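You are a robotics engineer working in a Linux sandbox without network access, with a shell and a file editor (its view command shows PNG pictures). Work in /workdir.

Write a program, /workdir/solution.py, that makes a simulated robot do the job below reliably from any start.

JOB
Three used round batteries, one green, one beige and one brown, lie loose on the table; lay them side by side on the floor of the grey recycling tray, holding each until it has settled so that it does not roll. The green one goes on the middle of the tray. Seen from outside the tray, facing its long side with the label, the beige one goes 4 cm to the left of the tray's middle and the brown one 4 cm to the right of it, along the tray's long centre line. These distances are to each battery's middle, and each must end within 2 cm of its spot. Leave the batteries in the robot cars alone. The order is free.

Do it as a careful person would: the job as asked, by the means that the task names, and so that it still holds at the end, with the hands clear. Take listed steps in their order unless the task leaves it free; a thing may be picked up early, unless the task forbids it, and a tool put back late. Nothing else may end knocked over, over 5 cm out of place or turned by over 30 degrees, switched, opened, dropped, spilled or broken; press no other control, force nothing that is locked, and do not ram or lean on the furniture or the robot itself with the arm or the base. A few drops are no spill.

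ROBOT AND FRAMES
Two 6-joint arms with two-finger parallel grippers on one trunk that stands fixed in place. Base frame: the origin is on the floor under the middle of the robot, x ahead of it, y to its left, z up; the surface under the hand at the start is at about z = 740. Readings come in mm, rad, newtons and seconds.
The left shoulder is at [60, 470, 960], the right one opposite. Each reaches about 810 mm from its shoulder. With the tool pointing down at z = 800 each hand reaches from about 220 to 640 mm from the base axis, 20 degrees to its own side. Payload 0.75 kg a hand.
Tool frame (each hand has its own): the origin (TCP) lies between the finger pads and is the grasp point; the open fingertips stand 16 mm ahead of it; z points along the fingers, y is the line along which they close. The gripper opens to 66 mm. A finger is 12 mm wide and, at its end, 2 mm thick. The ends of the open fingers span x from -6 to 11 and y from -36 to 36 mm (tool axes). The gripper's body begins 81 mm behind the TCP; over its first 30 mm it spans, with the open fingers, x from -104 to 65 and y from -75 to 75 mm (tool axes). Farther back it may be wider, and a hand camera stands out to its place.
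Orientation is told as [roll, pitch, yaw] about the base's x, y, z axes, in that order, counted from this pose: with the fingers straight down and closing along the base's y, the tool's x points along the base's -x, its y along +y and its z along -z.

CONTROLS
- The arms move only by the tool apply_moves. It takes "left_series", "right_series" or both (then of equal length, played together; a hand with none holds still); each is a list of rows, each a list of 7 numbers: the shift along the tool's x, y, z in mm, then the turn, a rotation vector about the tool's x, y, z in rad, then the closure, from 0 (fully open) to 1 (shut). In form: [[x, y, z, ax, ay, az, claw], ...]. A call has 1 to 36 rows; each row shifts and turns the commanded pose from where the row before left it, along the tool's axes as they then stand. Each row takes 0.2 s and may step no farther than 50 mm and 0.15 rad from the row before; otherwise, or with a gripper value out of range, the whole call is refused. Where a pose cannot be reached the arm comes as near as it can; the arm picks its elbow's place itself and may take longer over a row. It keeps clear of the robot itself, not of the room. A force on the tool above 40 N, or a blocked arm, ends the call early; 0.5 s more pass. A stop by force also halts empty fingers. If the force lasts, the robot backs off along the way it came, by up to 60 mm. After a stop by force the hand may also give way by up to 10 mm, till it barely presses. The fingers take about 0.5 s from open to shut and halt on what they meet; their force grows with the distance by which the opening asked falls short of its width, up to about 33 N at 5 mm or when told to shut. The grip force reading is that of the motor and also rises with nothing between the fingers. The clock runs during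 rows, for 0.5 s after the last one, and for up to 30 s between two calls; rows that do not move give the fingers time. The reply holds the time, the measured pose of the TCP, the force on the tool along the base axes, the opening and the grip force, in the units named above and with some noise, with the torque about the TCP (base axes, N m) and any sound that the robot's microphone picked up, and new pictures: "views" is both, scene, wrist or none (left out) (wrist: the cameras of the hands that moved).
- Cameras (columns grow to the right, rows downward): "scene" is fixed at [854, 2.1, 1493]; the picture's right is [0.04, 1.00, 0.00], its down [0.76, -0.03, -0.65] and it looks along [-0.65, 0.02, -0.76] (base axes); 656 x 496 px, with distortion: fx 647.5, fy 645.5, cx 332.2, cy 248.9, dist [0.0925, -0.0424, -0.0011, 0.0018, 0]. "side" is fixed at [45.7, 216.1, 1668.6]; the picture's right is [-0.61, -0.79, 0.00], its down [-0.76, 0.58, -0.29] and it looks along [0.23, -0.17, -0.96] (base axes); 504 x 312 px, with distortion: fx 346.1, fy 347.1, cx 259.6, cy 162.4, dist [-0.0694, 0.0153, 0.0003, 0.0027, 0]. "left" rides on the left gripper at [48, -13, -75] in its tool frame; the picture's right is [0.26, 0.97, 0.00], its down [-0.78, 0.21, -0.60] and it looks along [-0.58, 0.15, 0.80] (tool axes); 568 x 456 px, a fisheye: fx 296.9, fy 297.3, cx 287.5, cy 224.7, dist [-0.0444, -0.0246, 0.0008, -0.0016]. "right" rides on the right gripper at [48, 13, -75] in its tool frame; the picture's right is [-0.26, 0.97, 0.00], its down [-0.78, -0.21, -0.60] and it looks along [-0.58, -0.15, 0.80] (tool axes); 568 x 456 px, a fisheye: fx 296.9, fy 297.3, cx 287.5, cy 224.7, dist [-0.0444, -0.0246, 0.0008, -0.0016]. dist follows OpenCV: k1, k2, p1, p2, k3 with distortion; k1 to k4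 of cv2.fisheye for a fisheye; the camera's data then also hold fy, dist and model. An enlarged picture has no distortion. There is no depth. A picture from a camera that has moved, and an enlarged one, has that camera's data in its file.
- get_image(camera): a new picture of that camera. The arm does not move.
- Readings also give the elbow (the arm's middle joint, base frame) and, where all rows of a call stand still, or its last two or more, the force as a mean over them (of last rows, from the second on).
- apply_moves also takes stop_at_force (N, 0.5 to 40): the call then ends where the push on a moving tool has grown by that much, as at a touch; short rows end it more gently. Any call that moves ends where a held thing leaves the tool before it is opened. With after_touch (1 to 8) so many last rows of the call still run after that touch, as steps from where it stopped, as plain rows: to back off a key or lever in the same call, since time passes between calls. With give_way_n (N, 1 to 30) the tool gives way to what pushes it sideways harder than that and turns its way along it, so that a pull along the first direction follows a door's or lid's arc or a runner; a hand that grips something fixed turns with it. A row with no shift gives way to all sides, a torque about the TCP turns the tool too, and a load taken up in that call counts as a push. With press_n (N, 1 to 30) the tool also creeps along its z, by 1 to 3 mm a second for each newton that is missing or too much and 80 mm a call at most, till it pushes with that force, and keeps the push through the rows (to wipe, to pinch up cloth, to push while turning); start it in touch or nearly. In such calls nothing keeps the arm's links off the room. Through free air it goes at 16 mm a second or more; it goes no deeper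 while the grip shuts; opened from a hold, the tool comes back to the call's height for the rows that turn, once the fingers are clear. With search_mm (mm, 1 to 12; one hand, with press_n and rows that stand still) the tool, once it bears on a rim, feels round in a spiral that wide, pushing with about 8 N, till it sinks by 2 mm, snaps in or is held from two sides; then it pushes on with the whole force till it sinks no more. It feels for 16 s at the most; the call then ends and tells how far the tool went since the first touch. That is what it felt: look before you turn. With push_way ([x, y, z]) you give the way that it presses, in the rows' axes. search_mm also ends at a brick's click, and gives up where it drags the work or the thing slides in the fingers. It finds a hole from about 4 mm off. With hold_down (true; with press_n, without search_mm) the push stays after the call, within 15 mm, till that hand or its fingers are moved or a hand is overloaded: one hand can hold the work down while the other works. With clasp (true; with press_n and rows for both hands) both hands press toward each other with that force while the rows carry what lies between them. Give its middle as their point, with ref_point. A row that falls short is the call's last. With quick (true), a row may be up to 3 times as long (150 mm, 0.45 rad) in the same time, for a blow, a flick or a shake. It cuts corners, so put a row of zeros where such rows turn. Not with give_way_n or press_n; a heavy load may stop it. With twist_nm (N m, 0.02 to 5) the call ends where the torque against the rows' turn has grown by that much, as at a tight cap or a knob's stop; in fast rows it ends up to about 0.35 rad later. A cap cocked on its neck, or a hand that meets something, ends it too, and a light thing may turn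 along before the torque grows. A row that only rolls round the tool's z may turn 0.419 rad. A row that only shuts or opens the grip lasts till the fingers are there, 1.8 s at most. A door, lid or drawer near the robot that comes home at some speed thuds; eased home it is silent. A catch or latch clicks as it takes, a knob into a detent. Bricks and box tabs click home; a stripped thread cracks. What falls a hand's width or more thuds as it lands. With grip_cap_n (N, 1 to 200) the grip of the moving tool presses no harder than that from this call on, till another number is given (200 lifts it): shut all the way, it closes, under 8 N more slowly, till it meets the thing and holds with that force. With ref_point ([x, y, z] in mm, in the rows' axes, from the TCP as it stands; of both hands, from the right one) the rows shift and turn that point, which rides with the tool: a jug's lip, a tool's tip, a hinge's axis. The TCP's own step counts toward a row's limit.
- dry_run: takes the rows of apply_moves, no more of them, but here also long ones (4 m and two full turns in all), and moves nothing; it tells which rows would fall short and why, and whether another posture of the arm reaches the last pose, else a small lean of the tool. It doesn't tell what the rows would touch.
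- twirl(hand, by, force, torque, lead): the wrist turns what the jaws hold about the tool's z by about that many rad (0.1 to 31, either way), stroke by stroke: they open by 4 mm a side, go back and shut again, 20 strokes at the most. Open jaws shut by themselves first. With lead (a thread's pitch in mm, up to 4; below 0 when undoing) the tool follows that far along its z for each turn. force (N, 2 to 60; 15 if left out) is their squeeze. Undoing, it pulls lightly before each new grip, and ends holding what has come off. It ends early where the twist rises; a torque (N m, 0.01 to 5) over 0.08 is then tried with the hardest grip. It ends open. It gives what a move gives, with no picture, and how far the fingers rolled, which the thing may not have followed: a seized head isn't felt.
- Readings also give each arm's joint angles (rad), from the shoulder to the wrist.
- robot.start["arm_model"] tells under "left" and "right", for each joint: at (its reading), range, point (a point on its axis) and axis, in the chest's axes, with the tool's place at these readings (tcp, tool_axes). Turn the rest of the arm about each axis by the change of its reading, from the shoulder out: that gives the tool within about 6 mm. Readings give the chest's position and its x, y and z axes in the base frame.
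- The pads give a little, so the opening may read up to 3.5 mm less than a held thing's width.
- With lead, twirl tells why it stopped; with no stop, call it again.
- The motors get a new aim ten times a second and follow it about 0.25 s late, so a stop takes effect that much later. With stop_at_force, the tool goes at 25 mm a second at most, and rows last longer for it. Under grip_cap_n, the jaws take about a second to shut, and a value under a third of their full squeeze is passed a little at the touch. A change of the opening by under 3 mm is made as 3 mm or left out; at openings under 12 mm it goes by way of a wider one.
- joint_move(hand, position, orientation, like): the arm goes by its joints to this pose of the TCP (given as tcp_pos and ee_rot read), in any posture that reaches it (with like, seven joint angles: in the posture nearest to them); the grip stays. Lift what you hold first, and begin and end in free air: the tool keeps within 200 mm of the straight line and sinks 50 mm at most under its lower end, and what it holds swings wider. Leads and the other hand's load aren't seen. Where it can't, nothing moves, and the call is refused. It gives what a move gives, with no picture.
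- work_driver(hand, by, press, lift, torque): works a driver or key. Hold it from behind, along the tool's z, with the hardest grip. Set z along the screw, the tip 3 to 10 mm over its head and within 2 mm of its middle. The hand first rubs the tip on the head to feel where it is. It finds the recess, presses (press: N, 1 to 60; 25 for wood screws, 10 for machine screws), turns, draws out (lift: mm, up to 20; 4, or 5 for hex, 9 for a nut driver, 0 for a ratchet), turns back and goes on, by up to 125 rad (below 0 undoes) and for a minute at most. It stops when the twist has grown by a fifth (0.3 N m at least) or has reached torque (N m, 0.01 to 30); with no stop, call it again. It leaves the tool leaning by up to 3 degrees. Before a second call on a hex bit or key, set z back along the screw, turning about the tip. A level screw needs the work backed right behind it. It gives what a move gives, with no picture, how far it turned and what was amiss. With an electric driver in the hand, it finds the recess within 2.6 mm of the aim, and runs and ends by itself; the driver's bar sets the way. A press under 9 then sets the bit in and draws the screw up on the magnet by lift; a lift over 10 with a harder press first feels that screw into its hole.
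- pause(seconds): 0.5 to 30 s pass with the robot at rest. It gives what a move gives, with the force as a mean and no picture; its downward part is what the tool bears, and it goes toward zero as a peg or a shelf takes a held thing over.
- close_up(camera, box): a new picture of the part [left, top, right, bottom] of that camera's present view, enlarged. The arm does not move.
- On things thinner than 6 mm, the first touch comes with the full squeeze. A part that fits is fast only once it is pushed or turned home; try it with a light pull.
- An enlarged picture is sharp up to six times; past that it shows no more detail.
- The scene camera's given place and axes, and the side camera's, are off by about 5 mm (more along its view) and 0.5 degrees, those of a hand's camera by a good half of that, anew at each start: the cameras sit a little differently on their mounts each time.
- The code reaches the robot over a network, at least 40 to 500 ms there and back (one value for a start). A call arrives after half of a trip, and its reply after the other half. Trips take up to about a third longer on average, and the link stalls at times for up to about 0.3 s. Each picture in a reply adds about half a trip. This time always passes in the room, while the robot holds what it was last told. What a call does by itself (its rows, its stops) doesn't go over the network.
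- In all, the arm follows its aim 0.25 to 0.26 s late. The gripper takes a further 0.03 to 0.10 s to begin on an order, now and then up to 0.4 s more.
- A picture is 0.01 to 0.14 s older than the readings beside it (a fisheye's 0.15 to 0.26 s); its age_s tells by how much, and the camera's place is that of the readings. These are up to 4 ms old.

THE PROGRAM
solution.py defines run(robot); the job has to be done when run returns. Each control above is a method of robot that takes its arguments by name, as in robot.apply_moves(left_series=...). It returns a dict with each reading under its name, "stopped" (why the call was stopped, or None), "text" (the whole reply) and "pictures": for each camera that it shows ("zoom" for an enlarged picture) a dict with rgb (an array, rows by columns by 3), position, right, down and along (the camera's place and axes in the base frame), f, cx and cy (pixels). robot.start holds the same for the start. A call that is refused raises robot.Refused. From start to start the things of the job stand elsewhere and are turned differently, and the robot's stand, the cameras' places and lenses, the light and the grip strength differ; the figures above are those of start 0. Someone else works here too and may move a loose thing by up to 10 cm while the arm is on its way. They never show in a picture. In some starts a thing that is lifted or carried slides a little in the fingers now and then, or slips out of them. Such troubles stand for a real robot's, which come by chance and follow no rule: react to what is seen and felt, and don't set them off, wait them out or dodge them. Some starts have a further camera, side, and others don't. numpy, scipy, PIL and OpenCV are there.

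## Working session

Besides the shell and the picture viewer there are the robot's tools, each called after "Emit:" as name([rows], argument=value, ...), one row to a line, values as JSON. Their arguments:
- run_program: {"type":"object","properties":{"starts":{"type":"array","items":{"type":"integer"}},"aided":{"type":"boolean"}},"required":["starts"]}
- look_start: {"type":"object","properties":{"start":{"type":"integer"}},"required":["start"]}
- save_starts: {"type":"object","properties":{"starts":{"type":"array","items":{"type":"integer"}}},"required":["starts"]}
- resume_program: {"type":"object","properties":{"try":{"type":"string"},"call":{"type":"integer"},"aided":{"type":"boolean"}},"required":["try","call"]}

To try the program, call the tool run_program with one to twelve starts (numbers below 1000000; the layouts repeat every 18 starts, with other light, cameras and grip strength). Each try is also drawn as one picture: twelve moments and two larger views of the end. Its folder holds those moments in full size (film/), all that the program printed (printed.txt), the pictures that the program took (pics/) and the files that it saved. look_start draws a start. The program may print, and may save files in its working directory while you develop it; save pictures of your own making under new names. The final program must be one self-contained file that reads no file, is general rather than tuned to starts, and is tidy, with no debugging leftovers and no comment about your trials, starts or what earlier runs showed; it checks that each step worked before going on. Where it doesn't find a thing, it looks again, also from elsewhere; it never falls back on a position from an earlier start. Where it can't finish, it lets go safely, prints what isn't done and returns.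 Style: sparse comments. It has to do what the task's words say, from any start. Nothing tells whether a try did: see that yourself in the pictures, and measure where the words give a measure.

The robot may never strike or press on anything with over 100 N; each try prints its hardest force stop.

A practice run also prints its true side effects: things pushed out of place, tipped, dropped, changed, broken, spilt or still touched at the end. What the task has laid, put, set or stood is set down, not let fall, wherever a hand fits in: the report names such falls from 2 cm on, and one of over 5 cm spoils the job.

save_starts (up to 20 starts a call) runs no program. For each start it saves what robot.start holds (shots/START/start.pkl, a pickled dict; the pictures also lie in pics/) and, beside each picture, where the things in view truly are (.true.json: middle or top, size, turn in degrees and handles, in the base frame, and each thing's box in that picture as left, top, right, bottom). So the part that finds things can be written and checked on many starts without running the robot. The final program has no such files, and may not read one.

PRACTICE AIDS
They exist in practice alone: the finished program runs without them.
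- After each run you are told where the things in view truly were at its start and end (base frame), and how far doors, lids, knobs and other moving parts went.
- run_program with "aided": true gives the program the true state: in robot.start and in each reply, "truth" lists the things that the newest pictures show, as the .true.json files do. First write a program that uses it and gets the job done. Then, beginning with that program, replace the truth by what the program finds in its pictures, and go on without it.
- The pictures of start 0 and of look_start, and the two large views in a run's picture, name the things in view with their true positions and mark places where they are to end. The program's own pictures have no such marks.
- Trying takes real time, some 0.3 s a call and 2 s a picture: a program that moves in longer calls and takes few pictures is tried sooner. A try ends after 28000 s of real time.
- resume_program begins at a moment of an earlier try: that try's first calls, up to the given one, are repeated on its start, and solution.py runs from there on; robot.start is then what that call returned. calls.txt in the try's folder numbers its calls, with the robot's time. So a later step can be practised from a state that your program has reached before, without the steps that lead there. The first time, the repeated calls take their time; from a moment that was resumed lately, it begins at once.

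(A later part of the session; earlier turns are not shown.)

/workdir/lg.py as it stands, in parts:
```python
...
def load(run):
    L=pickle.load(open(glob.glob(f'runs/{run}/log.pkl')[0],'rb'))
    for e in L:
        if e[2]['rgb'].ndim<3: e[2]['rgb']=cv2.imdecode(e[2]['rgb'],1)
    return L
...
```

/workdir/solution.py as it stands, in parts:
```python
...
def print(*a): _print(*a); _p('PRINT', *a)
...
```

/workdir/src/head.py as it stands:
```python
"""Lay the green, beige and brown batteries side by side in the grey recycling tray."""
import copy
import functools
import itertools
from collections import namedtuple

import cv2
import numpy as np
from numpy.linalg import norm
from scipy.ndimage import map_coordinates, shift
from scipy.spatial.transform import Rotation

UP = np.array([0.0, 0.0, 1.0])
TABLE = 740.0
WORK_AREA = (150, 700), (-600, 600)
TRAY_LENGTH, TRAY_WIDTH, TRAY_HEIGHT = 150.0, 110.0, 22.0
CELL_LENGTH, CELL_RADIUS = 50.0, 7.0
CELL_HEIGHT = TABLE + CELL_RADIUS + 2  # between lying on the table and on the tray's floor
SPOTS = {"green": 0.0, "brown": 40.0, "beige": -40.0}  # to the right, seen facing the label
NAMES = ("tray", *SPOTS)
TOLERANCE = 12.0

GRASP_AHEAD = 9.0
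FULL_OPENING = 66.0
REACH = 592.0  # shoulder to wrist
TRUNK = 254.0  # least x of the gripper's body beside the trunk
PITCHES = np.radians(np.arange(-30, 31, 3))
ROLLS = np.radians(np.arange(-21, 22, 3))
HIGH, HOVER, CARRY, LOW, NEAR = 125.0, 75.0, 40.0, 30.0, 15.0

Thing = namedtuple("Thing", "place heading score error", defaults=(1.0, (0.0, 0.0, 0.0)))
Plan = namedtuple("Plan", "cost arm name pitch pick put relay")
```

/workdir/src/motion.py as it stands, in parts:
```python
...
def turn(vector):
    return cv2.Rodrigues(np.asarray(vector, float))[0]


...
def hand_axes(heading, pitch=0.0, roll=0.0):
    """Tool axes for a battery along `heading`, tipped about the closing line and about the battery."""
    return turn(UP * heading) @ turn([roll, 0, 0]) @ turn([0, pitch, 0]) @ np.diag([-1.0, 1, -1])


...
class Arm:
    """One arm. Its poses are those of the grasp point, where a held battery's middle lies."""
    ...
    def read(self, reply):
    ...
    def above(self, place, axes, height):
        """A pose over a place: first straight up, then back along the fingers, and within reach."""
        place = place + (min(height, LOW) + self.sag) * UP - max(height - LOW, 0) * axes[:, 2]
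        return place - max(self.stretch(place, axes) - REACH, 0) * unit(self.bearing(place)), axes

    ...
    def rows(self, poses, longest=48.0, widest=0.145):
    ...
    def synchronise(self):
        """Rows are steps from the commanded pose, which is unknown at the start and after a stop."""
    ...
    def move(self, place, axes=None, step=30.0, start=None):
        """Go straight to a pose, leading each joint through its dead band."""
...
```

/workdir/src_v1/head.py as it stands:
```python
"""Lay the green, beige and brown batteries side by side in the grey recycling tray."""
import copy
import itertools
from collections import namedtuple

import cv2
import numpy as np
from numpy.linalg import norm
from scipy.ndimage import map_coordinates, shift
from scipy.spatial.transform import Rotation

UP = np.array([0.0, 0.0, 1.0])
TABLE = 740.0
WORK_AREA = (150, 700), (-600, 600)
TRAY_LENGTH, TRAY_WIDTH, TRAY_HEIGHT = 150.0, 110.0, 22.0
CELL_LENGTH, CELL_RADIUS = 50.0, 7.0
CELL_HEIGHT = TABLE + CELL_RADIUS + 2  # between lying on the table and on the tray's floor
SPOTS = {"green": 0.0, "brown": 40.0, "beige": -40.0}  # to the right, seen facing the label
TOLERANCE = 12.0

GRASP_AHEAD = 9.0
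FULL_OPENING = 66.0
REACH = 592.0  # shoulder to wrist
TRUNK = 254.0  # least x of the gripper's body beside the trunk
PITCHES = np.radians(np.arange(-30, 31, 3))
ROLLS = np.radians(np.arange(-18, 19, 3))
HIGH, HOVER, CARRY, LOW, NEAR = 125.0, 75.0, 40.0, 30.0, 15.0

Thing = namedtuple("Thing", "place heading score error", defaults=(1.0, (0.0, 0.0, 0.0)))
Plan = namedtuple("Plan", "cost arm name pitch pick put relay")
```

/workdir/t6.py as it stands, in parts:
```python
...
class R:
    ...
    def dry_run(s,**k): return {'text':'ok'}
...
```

```bash
cd /workdir && cat runs/014_start13/debug.txt | cut -c1-230; cat t6.py; ls
```

```text
[11] survey {'tray': '[382.5  79.4] -51d s0.87', 'green': '[ 431.5 -152. ] 90d s0.93', 'brown': '[506.7 -24.8] 88d s0.89', 'beige': '[339.9 259. ] 96d s0.81'} set()
[11] vote None -0.36 [[0.25, 5.19], [0.0, 0.0]] [380.1  67.5] -51d s0.88
[11] vote None 0.00 [[0.0, 0.0], [0.0, 0.79]] [382.5  79.4] -51d s0.89
[26] vote right -1.00 [[0.0, 0.0], [-0.08, 23.95]] [379.6  68.1] -53d s0.89
[26] PLAN ('beige', 'left', np.float64(0.3), 0, array([ 0., -0.]), -84, array([ 0., -0.]), 39, None)
[30]   #3 at [342.5 257.7 825.2] err [ 2.6 -1.3  1.2] gap 66 sag 0.0 {'beige': '[340.3 271.5] 91d s0.94 off[-13.8  -2. ]'} 
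[30]   #4 at [342.5 257.7 825.2] err [ 2.6 -1.3  1.2] gap 66 sag 0.0 {'beige': '[340.  271.7] 90d s0.98 off[-14.   -2.4]'} 
[34]   #5 at [341.1 271.  779.2] err [ 1.1 -0.7  0.2] gap 36 sag 0.0 {} 
[34]   #6 at [341.1 271.  779.2] err [ 1.1 -0.7  0.2] gap 36 sag 0.0 {} 
[39]   #7 at [342.2 271.2 824. ] err [ 2.2 -0.5  0. ] gap 66 sag 0.0 {} 
[39]   #8 at [342.2 271.2 824. ] err [ 2.2 -0.5  0. ] gap 66 sag 0.0 {} 
[43]   #9 at [341.9 270.  874.1] err [ 1.9 -1.7  0.1] gap 66 sag 0.0 {} 
[43]   #10 at [341.9 270.  874.1] err [ 1.9 -1.7  0.1] gap 66 sag 0.0 {} 
[43] FORGET beige [340.  271.7] 90d s0.98
[43] PRINT Setback: the beige battery is not where it was seen
[48] survey {'tray': '[382.5  79.4] 129d s0.87', 'green': '[ 431.5 -152. ] 90d s0.93', 'brown': '[506.7 -24.8] 88d s0.89', 'beige': '[260.5 227.3] 85d s0.83'} set()
[48] PLAN ('beige', 'left', np.float64(0.7), 0, array([0.3, 3. ]), -95, array([ 0., -0.]), 39, None)
[53]   #13 at [264.8 225.1 825.2] err [ 2.  -2.   1.3] gap 66 sag 0.0 {'beige': '[260.7 226.1] 86d s0.91 off[-0.7 -4.2]'} 
[53]   #14 at [264.8 225.1 825.2] err [ 2.  -2.   1.3] gap 66 sag 0.0 {'beige': '[260.6 226.3] 86d s0.91 off[-0.8 -4.3]'} 
[58]   #15 at [261.1 225.5 779.6] err [ 0.5 -0.8  0.6] gap 30 sag 0.0 {'beige': '[261.1 225.2] 86d s0.93 off[0.2 0.1]'} 
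[58]   #16 at [261.1 225.5 779.6] err [ 0.5 -0.8  0.6] gap 30 sag 0.0 {'beige': '[261. 225.] 86d s0.91 off[ 0.5 -0. ]'} 
[73]   touch [261.2 225.8 748.5] gap 29.5 10 62.8/6 60.6/6 59.0/6 57.6/9 57.5/16
[84]   eased [258.3 228.7 749. ] 8 57.6/-5 57.8/-6 58.0/-7
[84]   #17 at [258.3 228.7 749. ] err [0. 0. 0.] gap 30 sag -1.2 {'beige': '[262. 222.] 84d s0.54 off[6.2 4.3]'} 
[86]   shut [258.4 228.7 749.2] gap 13.0
[95]   #18 tray [389.9  74.4] 130d s0.84 [-1.5 -1.3  0. ]
[97]   #19 tray [389.2  74.5] 130d s0.82 [-1.2 -1.2  0.6]
[108]   touch [413.7  44.1 752.7] gap 13.0 7 67.2/5 65.6/5 63.1/5 61.8/6 61.7/9
[131]   eased [409.3  48.7 753.4] 16 62.2/-6 62.2/-6 62.4/-7
[141]   #20 tray [390.4  75.5] 130d s0.86 [-0.4 -1.6  0.8]
[141]   #20 at [413.5  46.1 836.7] err [ 0.6 -0.2 -1. ] gap 66 sag -1.2 {'beige': '[414.7  52.4] -140d s0.94 off[4.9 4. ]'} {'beige'}
[141]   #21 tray [390.1  75.2] 130d s0.87 [-0.6 -1.5  0.7]
[141]   #21 at [413.5  46.1 836.7] err [ 0.6 -0.2 -1. ] gap 66 sag -1.2 {'beige': '[414.4  52. ] -140d s0.94 off[4.6 3.9]'} {'beige'}
[149] survey {'tray': '[390.1  75.2] 130d s0.87', 'green': '[ 431.5 -152. ] 90d s0.93', 'brown': '[506.7 -24.8] 88d s0.89', 'beige': '[414.4  52. ] -140d s0.94'} {'beige'}
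[149] PLAN ('green', 'right', np.float64(4.7), -21, array([21.,  0.]), 90, array([ 15.6, -14.3]), 39, None)
[156]   #24 at [ 433.2 -167.3  821.1] err [1.8 0.8 0.1] gap 66 sag 0.0 {'green': '[ 439.5 -139.7] 88d s0.86 off[-27.7   5.1]'} {'beige'}
[156]   #25 at [ 433.2 -167.3  821.1] err [1.8 0.8 0.1] gap 66 sag 0.0 {'green': '[ 439.4 -139.6] 88d s0.86 off[-27.8   5. ]'} {'beige'}
[160]   #26 at [ 441.6 -139.4  778.9] err [ 2.3  0.2 -0.1] gap 36 sag 0.0 {'green': '[ 439.2 -143.2] 88d s0.88 off[ 3.9 -2.3]'} {'beige'}
[160]   #27 at [ 441.6 -139.4  778.9] err [ 2.3  0.2 -0.1] gap 36 sag 0.0 {'green': '[ 439.1 -143.5] 88d s0.88 off[ 4.1 -2.3]'} {'beige'}
[170]   touch [ 438.5 -145.3  755.6] gap 37.0 6 69.2/6 66.4/6 64.2/7 64.2/9 64.0/13
[188]   eased [ 435.8 -148.   756.2] 14 64.3/-6 64.4/-7 64.7/-8
[188]   #28 at [ 435.8 -148.   756.2] err [0. 0. 0.] gap 36 sag 5.2 {'green': '[ 439.3 -147.5] 86d s0.81 off[-0.7  3.4]'} {'beige'}
[191]   shut [ 435.9 -148.1  756.7] gap 13.0
[197]   #29 tray [379.8  69. ] 129d s0.78 [-1.1 -2.3  0.3]
[199]   #30 tray [379.5  69.2] 128d s0.79 [-0.8 -2.   0.4]
[210]   touch [378.4  68.8 760.6] gap 13.0 7 72.7/5 70.2/5 68.8/7 68.8/7 69.0/9
[242]   eased [374.3  60.4 761.6] 23 69.5/-8 69.6/-8 70.1/-9
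[251]   #31 tray [379.7  66.1] 129d s0.83 [-2.1 -2.6  0.5]
[251]   #31 at [363.4  52.9 838.8] err [-1.1 -0.5 -1.3] gap 66 sag 5.2 {'green': '[373.   57.6] -141d s0.87 off[10.4 -2.3]', 'beige': '[407.5  43.9] -141d s0.97 off[ 28.5 -34.8]'} {'beige', 'green'}
[251]   #32 tray [379.6  66.2] 129d s0.83 [-2.1 -2.6  0.9]
[251]   #32 at [363.4  52.9 838.8] err [-1.1 -0.5 -1.3] gap 66 sag 5.2 {'green': '[372.9  57.7] -142d s0.87 off[10.4 -2.1]', 'beige': '[407.7  44.2] -141d s0.96 off[ 29.  -34.6]'} {'beige', 'green'}
[259] survey {'tray': '[379.6  66.2] 129d s0.83', 'brown': '[506.7 -24.8] 88d s0.89', 'beige': '[407.7  44.2] -141d s0.96', 'green': '[372.9  57.7] -142d s0.87'} {'beige', 'green'}
[259] PLAN ('brown', 'right', np.float64(6.6), -24, array([23.8, -6.5]), 89, array([ 17.2, -17. ]), 38, None)
[266]   #35 at [500.4 -45.3 817.6] err [-1.4 -2.4 -2.3] gap 66 sag 0.0 {'brown': '[514.6 -12.5] 88d s0.96 off[-33.3  13.3]'} {'beige', 'green'}
[266]   #36 at [500.4 -45.3 817.6] err [-1.4 -2.4 -2.3] gap 66 sag 0.0 {'brown': '[514.6 -12.6] 89d s0.96 off[-33.1  13.4]'} {'beige', 'green'}
[271]   #37 at [513.4 -14.2 777. ] err [-1.1 -1.6 -2. ] gap 36 sag 0.0 {'brown': '[515.9 -13.5] 88d s0.89 off[-0.8  2.4]'} {'beige', 'green'}
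[271]   #38 at [513.4 -14.2 777. ] err [-1.1 -1.6 -2. ] gap 36 sag 0.0 {'brown': '[515.9 -13.6] 88d s0.88 off[-0.7  2.4]'} {'beige', 'green'}
[278]   touch [516.1 -13.6 761.2] gap 36.2 4 70.0/6 69.2/7 69.2/7 69.2/10
[302]   eased [513.4 -17.4 761.8] 18 69.4/-5 69.6/-5 69.9/-6
[302]   #39 at [513.4 -17.4 761.8] err [0. 0. 0.] gap 36 sag 9.1 {'brown': '[513.5 -23.4] 87d s0.99 off[6.1 0.5]'} {'beige', 'green'}
[304]   shut [513.9 -17.3 762.8] gap 12.7
[310]   #40 tray [380.9  63.2] 129d s0.79 [-2.9 -3.9  2.8]
[326]   touch [356.8  96.9 762.8] gap 12.6 11 70.8/8 71.0/6 70.8/7 70.6/8 70.8/9
[358]   eased [354.8  89.2 763.5] 23 71.3/-8 71.2/-7 71.6/-8
[368]   #41 tray [380.4  62.7] 129d s0.81 [-1.7 -3.1  6.4]
[368]   #41 at [333.1  74.7 839.5] err [-1.3 -2.5 -2.1] gap 66 sag 9.1 {'green': '[374.8  54.1] -143d s0.89 off[ 20.9 -41.6]', 'brown': '[352.8  86.7] -142d s0.96 off[22.9 -2.8]', 'beige': '[410.1  40.2] -141d s0.96 off[ 38.3 -75.
[368]   #42 tray [380.5  62.7] 129d s0.81 [-1.8 -3.1  6.4]
[368]   #42 at [333.1  74.7 839.5] err [-1.3 -2.5 -2.1] gap 66 sag 9.1 {'green': '[374.8  54.1] -143d s0.89 off[ 20.8 -41.5]', 'brown': '[352.9  86.7] -142d s0.96 off[23.  -2.8]', 'beige': '[410.   40.3] -141d s0.95 off[ 38.2 -75.
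[375] survey {'tray': '[380.5  62.7] 129d s0.81', 'beige': '[410.   40.3] -141d s0.95', 'green': '[374.8  54.1] -143d s0.89', 'brown': '[352.9  86.7] -142d s0.96'} {'beige', 'green', 'brown'}
[375] PRINT All three batteries are laid.
from tv import *
exec(open('src/job.py').read())
class R:
    def __init__(s,d): s.start=d
    def dry_run(s,**k): return {'text':'ok'}
for s in range(18):
    d=pickle.load(open(f'shots/{s}/start.pkl','rb'));j=Job(R(d));j.overview=[View(d['pictures'][c]) for c in j.cameras];j.take_in(j.overview,NAMES)
    B,tr=named(truth(s));t=j.known['tray'];j.known['tray']=t._replace(heading=t.heading+np.pi*(abs(wrap(t.heading-np.radians(tr['yaw'])))>1.5))
    out=f"{s} label {[(a.side[0],p[0][:2].round().tolist()) for a,p in j.label_poses()]}";t0=time.time()
    for _ in range(6):
        p=j.choose()
        if not p: break
        ro=lambda R:round(np.degrees(np.arcsin(R[2,1])))
        out+=f" | {p.name} {p.arm.side[0]} c{p.cost:.1f} p{np.degrees(PITCHES[p.pitch]):.0f} r{ro(p.pick)},{ro(p.put)}"+(f" ->{p.relay.place[:2]} {np.degrees(p.relay.heading):.0f}" if p.relay else '')
        j.known[p.name]=j.goal(p)
        if not p.relay: j.laid.add(p.name)
    print(out,'' if len(j.laid)==3 else 'FAIL',round(time.time()-t0,1))
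build.sh
cache.py
dv.py
ed.py
geo.py
kin.py
lg.py
mos.py
ov.py
pics
pnp.py
runs
short.sh
shots
solution.py
src
src_v1
start0
t1.py
t10.py
t11.py
t12.py
t13.py
t14.py
t15.py
t2.py
t3.py
t4.py
t5.py
t6.py
t7.py
t8.py
t9.py
tv.py
```

```bash
cd /workdir && cp -r src src_v2 && cat src/head.py src/motion.py > solution.py && cat >> solution.py <<'EOF'

def run(robot):
    np.set_printoptions(precision=1, suppress=True, linewidth=200)
    arm = Arm(robot, "right")
    print(robot.start["arm_model"]["right"]["range"])
    arm.synchronise()
    arm.move(np.array([330.0, -430, TABLE + 190]), hand_axes(1.0), step=40)
    cell = np.array([200.5, -172, 749.]); h = np.radians(53)
    seen = set()
    for flip in (0, 1):
        for pitch in (0, 15, 30, 45):
            line = ''
            for roll in (0, 10, 20, 30):
                s = 1 if flip == 0 else -1
                axes = hand_axes(h + np.pi * flip, s * np.radians(pitch), s * np.radians(roll))
                res = ''
                for dz in (40, 10, 0, -8):
                    poses = [arm.above(cell, axes, HOVER), (cell + dz * UP, axes)]
                    path = [pose for leg in zip([arm.command] + poses, poses) for pose in arm.line(*leg, (0.33, 0.67, 1))]
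                    text = robot.dry_run(right_series=arm.rows(path, np.inf, np.inf))["text"]
                    res += 'x' if 'short' in text else '.'
                    key = ''.join(c for c in text if not c.isdigit())[:200]
                    if key not in seen:
                        seen.add(key); print('   ', flip, pitch, roll, dz, text[:420])
                line += f' r{roll} {axes[:2,2]*100} {res}'
            print(flip, pitch, line)
EOF
```

```text
(no output)
```

Emit:
run_program(starts=[10])

```text
start 10: the program ran to its end; ended at 25 s after 130 calls; force stops 0; side effects: none; picture: runs/015_start10/film.png
truly, at the start (base frame, mm): rechargeable battery middle [298.0, -141.0, 747.0], turned -90.0 degrees; grey recycling tray floor top [272.0, 65.0, 742.0], turned -177.0 degrees; alkaline battery middle [319.0, 337.0, 747.0], turned -90.0 degrees; alkaline battery middle [251.0, -70.0, 747.0], turned -90.0 degrees; grey recycling tray middle [272.0, 65.0, 751.0], turned -177.0 degrees; empty tape core middle [421.0, -105.0, 749.0], turned -90.0 degrees; insulating tape middle [476.0, -40.0, 749.0], turned -90.0 degrees; tester plunger middle [461.0, -173.0, 759.0], slid to -0.0 (shut 0.0, open 8.0); marker pen middle [416.0, 310.0, 749.0], turned -70.0 degrees; pliers middle [413.0, 130.0, 748.0], turned -98.0 degrees; battery tester middle [461.0, -215.0, 753.0], turned -90.0 degrees; cross screwdriver middle [411.0, 480.0, 755.0], turned -78.0 degrees
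truly, at the end (base frame, mm): rechargeable battery middle [298.0, -141.0, 747.0], turned -90.0 degrees; grey recycling tray floor top [272.0, 65.0, 742.0], turned -177.0 degrees; alkaline battery middle [319.0, 337.0, 747.0], turned -90.0 degrees; alkaline battery middle [251.0, -70.0, 747.0], turned -90.0 degrees; sponge middle [385.0, -590.0, 756.0]; blue battery tray middle [505.0, -400.0, 751.0], turned -90.0 degrees; marker pen middle [416.0, 310.0, 749.0], turned -70.0 degrees; pliers middle [413.0, 130.0, 748.0], turned -98.0 degrees; battery tester middle [461.0, -215.0, 753.0], turned -90.0 degrees; sprung charger contact middle [499.0, -637.0, 760.0], slid to -0.0 (shut 0.0, open 3.0); grey recycling tray middle [272.0, 65.0, 751.0], turned -177.0 degrees; charger lid middle [524.0, -655.0, 772.0], turned to -0.0 degrees (shut 0.0, open 105.0); tester plunger middle [461.0, -173.0, 759.0], slid to -0.0 (shut 0.0, open 8.0); battery charger middle [520.0, -655.0, 754.0], turned -90.0 degrees; iron cord middle [633.0, -525.0, 748.0]; test wheel middle [655.0, -326.0, 790.0], turned to -0.0 degrees (shut 0.0, open 360.0)
truly, parts that move: tester plunger slides from 0 (shut) to 8 (open) mm: -0 at the start, -0 to -0 on the way, -0 at the end; test wheel turns from 0 (shut) to 360 (open) degrees: -0 at the start, -0 to -0 on the way, -0 at the end; sprung charger contact slides from 0 (shut) to 3 (open) mm: -0 at the start, -0 to -0 on the way, -0 at the end; charger lid turns from 0 (shut) to 105 (open) degrees: -0 at the start, -0 to -0 on the way, -0 at the end

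    0 30 30 40 right hand would fall short: row 6 (row 6: the arm would meet the robot's body; short by 13.0 mm and 0.0 rad; no clear posture reaches the last pose from here; it does with the tool turned by [0.175, 0.436, -0.227] rad about the base axes)
0 30  r0 [-30.1 -39.9] xxxx r10 [-42.1 -30.9] xxxx r20 [-53.7 -22.1] xxxx r30 [-64.7 -13.9] xxxx
    0 45 0 -8 right hand would fall short: row 5, 6 (row 5: the arm would meet the robot's body; short by 27.0 mm and 0.0 rad; no clear posture reaches the last pose from here; it does with the tool turned by [-0.14, 0.436, -0.262] rad about the base axes)
    0 45 20 40 right hand would fall short: row 6 (row 6: the arm would meet the robot's body; short by 15.0 mm and 0.0 rad; no clear posture reaches the last pose from here)
    0 45 30 40 right hand would fall short: row 6 (row 6: the arm would meet the robot's body; short by 11.0 mm and 0.0 rad; no clear posture reaches the last pose from here; it does with the tool turned by [-0.209, 0.489, -0.035] rad about the base axes)
0 45  r0 [-42.6 -56.5] xxxx r10 [-52.4 -49.1] xxxx r20 [-61.9 -41.9] xxxx r30 [-70.8 -35.2] xxxx
    1 0 10 40 right hand would fall short: row 3, 4, 5, 6 (row 3: joint 6 at its end (1 is at the shoulder); short by 18.0 mm and 0.192 rad; no clear posture reaches the last pose from here)
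1 0  r0 [0. 0.] xxxx r10 [-13.9  10.5] xxxx r20 [-27.3  20.6] xxxx r30 [-39.9  30.1] xxxx
    1 15 20 -8 right hand would fall short: row 3, 4, 5, 6 (row 3: joint 6 at its end (1 is at the shoulder); short by 37.0 mm and 0.401 rad; no clear posture reaches the last pose from here; it does with the tool turned by [0.262, 0.436, -0.122] rad about the base axes)
1 15  r0 [-15.6 -20.7] xxxx r10 [-29.  -10.6] xxxx r20 [-42.   -0.8] xxxx r30 [-54.1   8.4] xxxx
    1 30 30 40 right hand would fall short: row 6 (row 6: joint 6 at its end (1 is at the shoulder); short by 3.0 mm and 0.489 rad; no clear posture reaches the last pose from here; it does with the tool turned by [0.175, 0.436, -0.227] rad about the base axes)
1 30  r0 [-30.1 -39.9] xxxx r10 [-42.1 -30.9] xxxx r20 [-53.7 -22.1] xxxx r30 [-64.7 -13.9] xxxx
    1 45 0 0 right hand would fall short: row 5, 6 (row 5: the arm would meet the robot's body; short by 23.0 mm and 0.0 rad; no clear posture reaches the last pose from here; it does with the tool turned by [0.227, 0.297, -0.367] rad about the base axes)
1 45  r0 [-42.6 -56.5] xxxx r10 [-52.4 -49.1] xxxx r20 [-61.9 -41.9] xxxx r30 [-70.8 -35.2] xxxx
```

```bash
cd /workdir && cat runs/015_start10/printed.txt | cut -c1-330; python -c "
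import pickle
d=pickle.load(open('shots/10/start.pkl','rb'))
import pprint; pprint.pprint(d['arm_model'])"
```

```text
[[-3.05433, 3.05433], [-1.81514, 1.22173], [0.0, 0.0], [0.03491, 3.10669], [-3.05433, 3.05433], [-1.8326, 2.19911], [-3.05433, 3.05433]]
    0 0 0 40 right hand would fall short: row 3, 4, 5, 6 (row 3: the arm would meet the robot's body; short by 33.0 mm and 0.0 rad; no clear posture reaches the last pose from here)
    0 0 20 40 right hand would fall short: row 4, 5, 6 (row 4: the arm would meet the robot's body; short by 10.0 mm and 0.0 rad; no clear posture reaches the last pose from here)
    0 0 30 40 right hand would fall short: row 5, 6 (row 5: the arm would meet the robot's body; short by 10.0 mm and 0.0 rad; no clear posture reaches the last pose from here)
0 0  r0 [0. 0.] xxxx r10 [-13.9  10.5] xxxx r20 [-27.3  20.6] xxxx r30 [-39.9  30.1] xxxx
0 15  r0 [-15.6 -20.7] xxxx r10 [-29.  -10.6] xxxx r20 [-42.   -0.8] xxxx r30 [-54.1   8.4] xxxx
    0 30 30 40 right hand would fall short: row 6 (row 6: the arm would meet the robot's body; short by 13.0 mm and 0.0 rad; no clear posture reaches the last pose from here; it does with the tool turned by [0.175, 0.436, -0.227] rad about the base axes)
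0 30  r0 [-30.1 -39.9] xxxx r10 [-42.1 -30.9] xxxx r20 [-53.7 -22.1] xxxx r30 [-64.7 -13.9] xxxx
    0 45 0 -8 right hand would fall short: row 5, 6 (row 5: the arm would meet the robot's body; short by 27.0 mm and 0.0 rad; no clear posture reaches the last pose from here; it does with the tool turned by [-0.14, 0.436, -0.262] rad about the base axes)
    0 45 20 40 right hand would fall short: row 6 (row 6: the arm would meet the robot's body; short by 15.0 mm and 0.0 rad; no clear posture reaches the last pose from here)
    0 45 30 40 right hand would fall short: row 6 (row 6: the arm would meet the robot's body; short by 11.0 mm and 0.0 rad; no clear posture reaches the last pose from here; it does with the tool turned by [-0.209, 0.489, -0.035] rad about the base axes)
0 45  r0 [-42.6 -56.5] xxxx r10 [-52.4 -49.1] xxxx r20 [-61.9 -41.9] xxxx r30 [-70.8 -35.2] xxxx
    1 0 10 40 right hand would fall short: row 3, 4, 5, 6 (row 3: joint 6 at its end (1 is at the shoulder); short by 18.0 mm and 0.192 rad; no clear posture reaches the last pose from here)
1 0  r0 [0. 0.] xxxx r10 [-13.9  10.5] xxxx r20 [-27.3  20.6] xxxx r30 [-39.9  30.1] xxxx
    1 15 20 -8 right hand would fall short: row 3, 4, 5, 6 (row 3: joint 6 at its end (1 is at the shoulder); short by 37.0 mm and 0.401 rad; no clear posture reaches the last pose from here; it does with the tool turned by [0.262, 0.436, -0.122] rad about the base axes)
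1 15  r0 [-15.6 -20.7] xxxx r10 [-29.  -10.6] xxxx r20 [-42.   -0.8] xxxx r30 [-54.1   8.4] xxxx
    1 30 30 40 right hand would fall short: row 6 (row 6: joint 6 at its end (1 is at the shoulder); short by 3.0 mm and 0.489 rad; no clear posture reaches the last pose from here; it does with the tool turned by [0.175, 0.436, -0.227] rad about the base axes)
1 30  r0 [-30.1 -39.9] xxxx r10 [-42.1 -30.9] xxxx r20 [-53.7 -22.1] xxxx r30 [-64.7 -13.9] xxxx
    1 45 0 0 right hand would fall short: row 5, 6 (row 5: the arm would meet the robot's body; short by 23.0 mm and 0.0 rad; no clear posture reaches the last pose from here; it does with the tool turned by [0.227, 0.297, -0.367] rad about the base axes)
1 45  r0 [-42.6 -56.5] xxxx r10 [-52.4 -49.1] xxxx r20 [-61.9 -41.9] xxxx r30 [-70.8 -35.2] xxxx
{'left': {'at': [0.69377, 0.06999, 0.0, 1.60675, -0.00035, 1.47463, 0.69255],
          'axis': [[0.0, 0.0, -1.0],
                   [0.6395, 0.7688, 0.0],
                   [0.0, 0.0, 0.0],
                   [0.6395, 0.7688, 0.0],
                   [-0.7645, 0.6359, 0.1058],
                   [0.6395, 0.7688, 0.0004],
                   [0.0073, -0.0066, 1.0]],
          'point': [[60.0, 470.0, -48.0],
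                    [60.0, 470.0, 0.0],
                    [60.0, 470.0, 0.0],
                    [121.8, 418.6, 295.1],
                    [274.7, 291.4, 273.9],
                    [351.1, 227.8, 263.4],
                    [350.4, 228.5, 158.6]],
          'range': [[-3.05433, 3.05433],
                    [-1.81514, 1.22173],
                    [0.0, 0.0],
                    [0.03491, 3.10669],
                    [-3.05433, 3.05433],
                    [-1.8326, 2.19911],
                    [-3.05433, 3.05433]],
          'slides': [False, False, False, False, False, False, False],
          'tcp': [349.8, 229.1, 63.6],
          'tool_axes': [[-1.0, 0.0005, 0.0065],
                        [0.0006, 1.0, 0.0066],
                        [-0.0065, 0.0066, -1.0]]},
 'right': {'at': [1.076, 0.43057, 0.0, 1.31109, 0.00052, 1.41407, 1.07233],
           'axis': [[0.0, 0.0, 1.0],
                    [-0.8801, 0.4749, 0.0],
                    [0.0, 0.0, 0.0],
                    [-0.8801, 0.4749, 0.0],
                    [0.468, 0.8672, -0.1701],
                    [-0.88, 0.4749, 0.0005],
                    [-0.0072, -0.0123, -0.9999]],
           'point': [[60.0, -470.0, -48.1],
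                     [60.0, -470.0, 0.0],
                     [60.0, -470.0, 0.0],
                     [145.2, -312.2, 247.8],
                     [238.8, -138.7, 213.7],
                     [285.5, -52.0, 196.7],
                     [284.8, -53.3, 92.0]],
           'range': [[-3.05433, 3.05433],
                     [-1.81514, 1.22173],
                     [0.0, 0.0],
                     [0.03491, 3.10669],
                     [-3.05433, 3.05433],
                     [-1.8326, 2.19911],
                     [-3.05433, 3.05433]],
           'slides': [False, False, False, False, False, False, False],
           'tcp': [284.2, -54.5, -3.0],
           'tool_axes': [[-1.0, -0.0028, 0.0064],
                         [-0.0028, 0.9999, -0.0123],
                         [-0.0064, -0.0123, -0.9999]]}}
```

View /workdir/runs/014_start10/film.png

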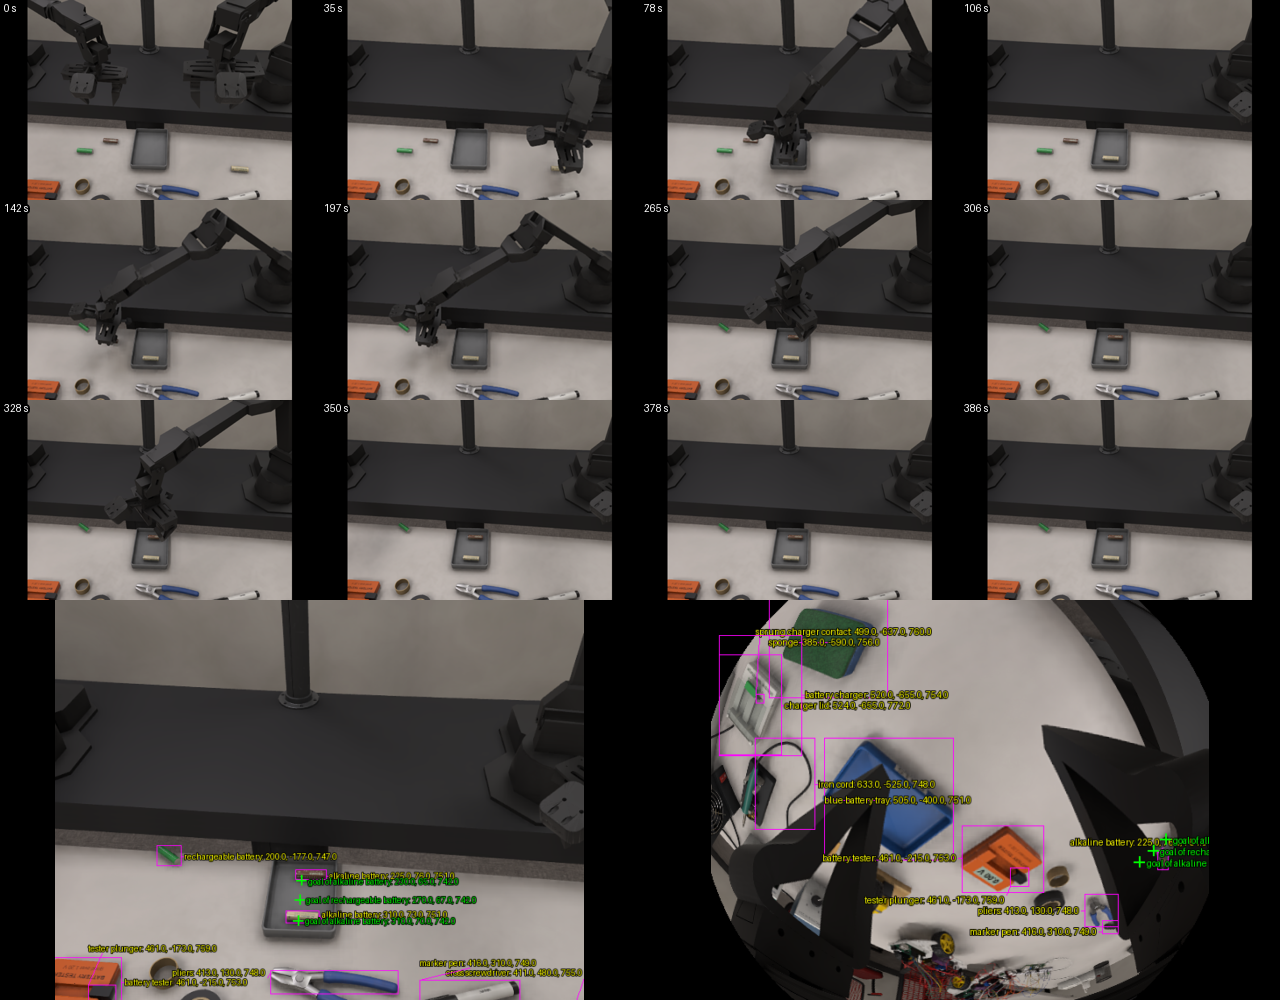

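```bash
cd /workdir && cat src/head.py src/motion.py > solution.py && cat >> solution.py <<'EOF'
import re
def run(robot):
    np.set_printoptions(precision=1, suppress=True, linewidth=200)
    arm = Arm(robot, "right")
    arm.synchronise()
    arm.move(np.array([330.0, -300, TABLE + 150]), hand_axes(0.5), step=40)
    def ok(place, axes):
        poses = [(place + [120, 0, 0], axes), (place, axes)]
        path = arm.line(arm.command, poses[0], (0.5, 1)) + [poses[1]]
        text = robot.dry_run(right_series=arm.rows(path, np.inf, np.inf))["text"]
        return 'short' not in text, text
    def limit(y, z, axes):
        lo, hi = 150., 278.
        for _ in range(6):
            mid = (lo + hi) / 2
            good, text = ok(np.array([mid, y, z]), axes)
            if good: hi = mid
            else: lo = mid
        return hi
    for opening in (66, 24):
        arm.opening = opening
        for heading in (0, 53, 90) if opening == 66 else (90,):
            for lean in (0, 10, 20, 30, 45):
                axes = turn([0, np.radians(lean), 0]) @ hand_axes(np.radians(heading))
                print(opening, heading, lean, [limit(-172, z, axes) for z in (741, 749, 760, 790, 830)])
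EOF
```

```text
(no output)
```

Emit:
run_program(starts=[10])

```text
start 10: the program ran to its end; ended at 96 s after 602 calls; force stops 0; side effects: none; picture: runs/016_start10/film.png
truly, at the start (base frame, mm): rechargeable battery middle [298.0, -141.0, 747.0], turned -90.0 degrees; grey recycling tray floor top [272.0, 65.0, 742.0], turned -177.0 degrees; alkaline battery middle [319.0, 337.0, 747.0], turned -90.0 degrees; alkaline battery middle [251.0, -70.0, 747.0], turned -90.0 degrees; grey recycling tray middle [272.0, 65.0, 751.0], turned -177.0 degrees; empty tape core middle [421.0, -105.0, 749.0], turned -90.0 degrees; insulating tape middle [476.0, -40.0, 749.0], turned -90.0 degrees; tester plunger middle [461.0, -173.0, 759.0], slid to -0.0 (shut 0.0, open 8.0); marker pen middle [416.0, 310.0, 749.0], turned -70.0 degrees; pliers middle [413.0, 130.0, 748.0], turned -98.0 degrees; battery tester middle [461.0, -215.0, 753.0], turned -90.0 degrees; cross screwdriver middle [411.0, 480.0, 755.0], turned -78.0 degrees
truly, at the end (base frame, mm): rechargeable battery middle [298.0, -141.0, 747.0], turned -90.0 degrees; grey recycling tray floor top [272.0, 65.0, 742.0], turned -177.0 degrees; alkaline battery middle [319.0, 337.0, 747.0], turned -90.0 degrees; alkaline battery middle [251.0, -70.0, 747.0], turned -90.0 degrees; battery tester middle [461.0, -215.0, 753.0], turned -90.0 degrees; tester plunger middle [461.0, -173.0, 759.0], slid to -0.0 (shut 0.0, open 8.0); blue battery tray middle [505.0, -400.0, 751.0], turned -90.0 degrees; empty tape core middle [421.0, -105.0, 749.0], turned -90.0 degrees; marker pen middle [416.0, 310.0, 749.0], turned -70.0 degrees; pliers middle [413.0, 130.0, 748.0], turned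 -98.0 degrees; sponge middle [385.0, -590.0, 756.0]; grey recycling tray middle [272.0, 65.0, 751.0], turned -177.0 degrees; insulating tape middle [476.0, -40.0, 749.0], turned -90.0 degrees; test wheel middle [655.0, -326.0, 790.0], turned to -0.0 degrees (shut 0.0, open 360.0); motor test rig middle [675.0, -300.0, 770.0], turned -90.0 degrees; cross screwdriver middle [411.0, 480.0, 755.0], turned -78.0 degrees
truly, parts that move: tester plunger slides from 0 (shut) to 8 (open) mm: -0 at the start, -0 to -0 on the way, -0 at the end; test wheel turns from 0 (shut) to 360 (open) degrees: -0 at the start, -0 to -0 on the way, -0 at the end
66 0 0 [242.0, 236.0, 204.0, 196.0, 188.0]
66 0 10 [220.0, 216.0, 194.0, 188.0, 186.0]
66 0 20 [202.0, 182.0, 184.0, 188.0, 188.0]
66 0 30 [180.0, 178.0, 182.0, 188.0, 188.0]
66 0 45 [168.0, 174.0, 180.0, 188.0, 188.0]
66 53 0 [244.0, 244.0, 240.0, 232.0, 214.0]
66 53 10 [230.0, 228.0, 228.0, 222.0, 212.0]
66 53 20 [218.0, 216.0, 216.0, 214.0, 210.0]
66 53 30 [206.0, 208.0, 208.0, 210.0, 200.0]
66 53 45 [200.0, 202.0, 206.0, 206.0, 168.0]
66 90 0 [252.0, 252.0, 236.0, 234.0, 216.0]
66 90 10 [236.0, 226.0, 226.0, 224.0, 214.0]
66 90 20 [216.0, 216.0, 216.0, 214.0, 212.0]
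66 90 30 [208.0, 208.0, 210.0, 210.0, 152.0]
66 90 45 [202.0, 204.0, 206.0, 206.0, 158.0]
24 90 0 [252.0, 252.0, 236.0, 234.0, 216.0]
24 90 10 [236.0, 226.0, 226.0, 224.0, 214.0]
24 90 20 [216.0, 216.0, 216.0, 214.0, 212.0]
24 90 30 [208.0, 208.0, 210.0, 210.0, 152.0]
24 90 45 [202.0, 204.0, 206.0, 206.0, 158.0]
```

```bash
cd /workdir && cat src/head.py src/motion.py > solution.py && cat >> solution.py <<'EOF'
import re
def run(robot):
    np.set_printoptions(precision=1, suppress=True, linewidth=200)
    arm = Arm(robot, "right")
    arm.synchronise()
    arm.move(np.array([330.0, -300, TABLE + 150]), hand_axes(0.5), step=40)
    def ok(place, axes):
        poses = [(place + [120, 0, 0], axes), (place, axes)]
        path = arm.line(arm.command, poses[0], (0.5, 1)) + [poses[1]]
        text = robot.dry_run(right_series=arm.rows(path, np.inf, np.inf))["text"]
        return 'short' not in text, text
    def limit(y, z, axes):
        lo, hi = 150., 278.
        for _ in range(6):
            mid = (lo + hi) / 2
            good, text = ok(np.array([mid, y, z]), axes)
            if good: hi = mid
            else: lo = mid
        return hi
    for heading in (-30, -15, 0, 15, 30, 45, 60, 75, 180):
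        print(heading, [[limit(-172, z, hand_axes(np.radians(heading), np.radians(p) * (1 if heading < 100 else -1))) for z in (743, 780)] for p in (12, 21, 30)])
    for y in (-400, -300, -50, 60):
        print('y', y, [[limit(y, z, hand_axes(np.radians(h), np.radians(p))) for z in (743, 780)] for h, p in ((0, 21), (90, 0))])
    axes = hand_axes(np.pi / 2)
    arm.move(np.array([270.0, -300, 790]), axes)
    for x in (250, 230, 210, 230, 250, 270):
        rows = arm.rows([(np.array([x, -300, 790.]), axes)] * 4); arm.command = (np.array([x, -300, 790.]), axes)
        r = robot.apply_moves(right_series=rows); arm.read(r)
        print(x, arm.place, [l for l in r['text'].split('\n') if 'short' in l])
EOF
```

```text
(no output)
```

Emit:
run_program(starts=[10])

```text
start 10: the program ran to its end; ended at 80 s after 429 calls; force stops 0; side effects: none; picture: runs/017_start10/film.png
truly, at the start (base frame, mm): rechargeable battery middle [298.0, -141.0, 747.0], turned -90.0 degrees; grey recycling tray floor top [272.0, 65.0, 742.0], turned -177.0 degrees; alkaline battery middle [319.0, 337.0, 747.0], turned -90.0 degrees; alkaline battery middle [251.0, -70.0, 747.0], turned -90.0 degrees; grey recycling tray middle [272.0, 65.0, 751.0], turned -177.0 degrees; empty tape core middle [421.0, -105.0, 749.0], turned -90.0 degrees; insulating tape middle [476.0, -40.0, 749.0], turned -90.0 degrees; tester plunger middle [461.0, -173.0, 759.0], slid to -0.0 (shut 0.0, open 8.0); marker pen middle [416.0, 310.0, 749.0], turned -70.0 degrees; pliers middle [413.0, 130.0, 748.0], turned -98.0 degrees; battery tester middle [461.0, -215.0, 753.0], turned -90.0 degrees; cross screwdriver middle [411.0, 480.0, 755.0], turned -78.0 degrees
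truly, at the end (base frame, mm): rechargeable battery middle [298.0, -141.0, 747.0], turned -90.0 degrees; grey recycling tray floor top [272.0, 65.0, 742.0], turned -177.0 degrees; alkaline battery middle [319.0, 337.0, 747.0], turned -90.0 degrees; alkaline battery middle [251.0, -70.0, 747.0], turned -90.0 degrees; battery tester middle [461.0, -215.0, 753.0], turned -90.0 degrees; tester plunger middle [461.0, -173.0, 759.0], slid to -0.0 (shut 0.0, open 8.0); blue battery tray middle [505.0, -400.0, 751.0], turned -90.0 degrees; empty tape core middle [421.0, -105.0, 749.0], turned -90.0 degrees; marker pen middle [416.0, 310.0, 749.0], turned -70.0 degrees; pliers middle [413.0, 130.0, 748.0], turned -98.0 degrees; sponge middle [385.0, -590.0, 756.0]; insulating tape middle [476.0, -40.0, 749.0], turned -90.0 degrees; grey recycling tray middle [272.0, 65.0, 751.0], turned -177.0 degrees; test wheel middle [655.0, -326.0, 790.0], turned to -0.0 degrees (shut 0.0, open 360.0); cross screwdriver middle [411.0, 480.0, 755.0], turned -78.0 degrees; motor test rig middle [675.0, -300.0, 770.0], turned -90.0 degrees
truly, parts that move: tester plunger slides from 0 (shut) to 8 (open) mm: -0 at the start, -0 to -0 on the way, -0 at the end; test wheel turns from 0 (shut) to 360 (open) degrees: -0 at the start, -0 to -0 on the way, -0 at the end
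-30 [[218.0, 216.0], [210.0, 208.0], [202.0, 204.0]]
-15 [[212.0, 204.0], [196.0, 196.0], [190.0, 198.0]]
0 [[216.0, 190.0], [198.0, 188.0], [176.0, 188.0]]
15 [[216.0, 204.0], [198.0, 196.0], [190.0, 196.0]]
30 [[218.0, 216.0], [210.0, 208.0], [202.0, 204.0]]
45 [[228.0, 226.0], [222.0, 220.0], [216.0, 214.0]]
60 [[240.0, 232.0], [232.0, 228.0], [226.0, 224.0]]
75 [[246.0, 236.0], [244.0, 234.0], [240.0, 232.0]]
180 [[190.0, 190.0], [180.0, 182.0], [176.0, 184.0]]
y -400 [[196.0, 188.0], [252.0, 236.0]]
y -300 [[196.0, 188.0], [252.0, 236.0]]
y -50 [[198.0, 188.0], [252.0, 236.0]]
y 60 [[278.0, 278.0], [278.0, 278.0]]
250 [ 248.  -303.6  782.9] []
230 [ 233.2 -302.9  783.4] ["right hand out of reach, approached as far as the arm can: row 1 (row 1: the arm would meet the robot's body; short by 5.0 mm and 0.0 rad)"]
210 [ 232.5 -303.1  783.6] ["right hand out of reach, approached as far as the arm can: row 1 (row 1: the arm would meet the robot's body; short by 20.0 mm and 0.0 rad)"]
230 [ 251.9 -302.5  787.4] []
250 [ 271.7 -302.   787.4] []
270 [ 291.3 -301.5  787.6] []
```

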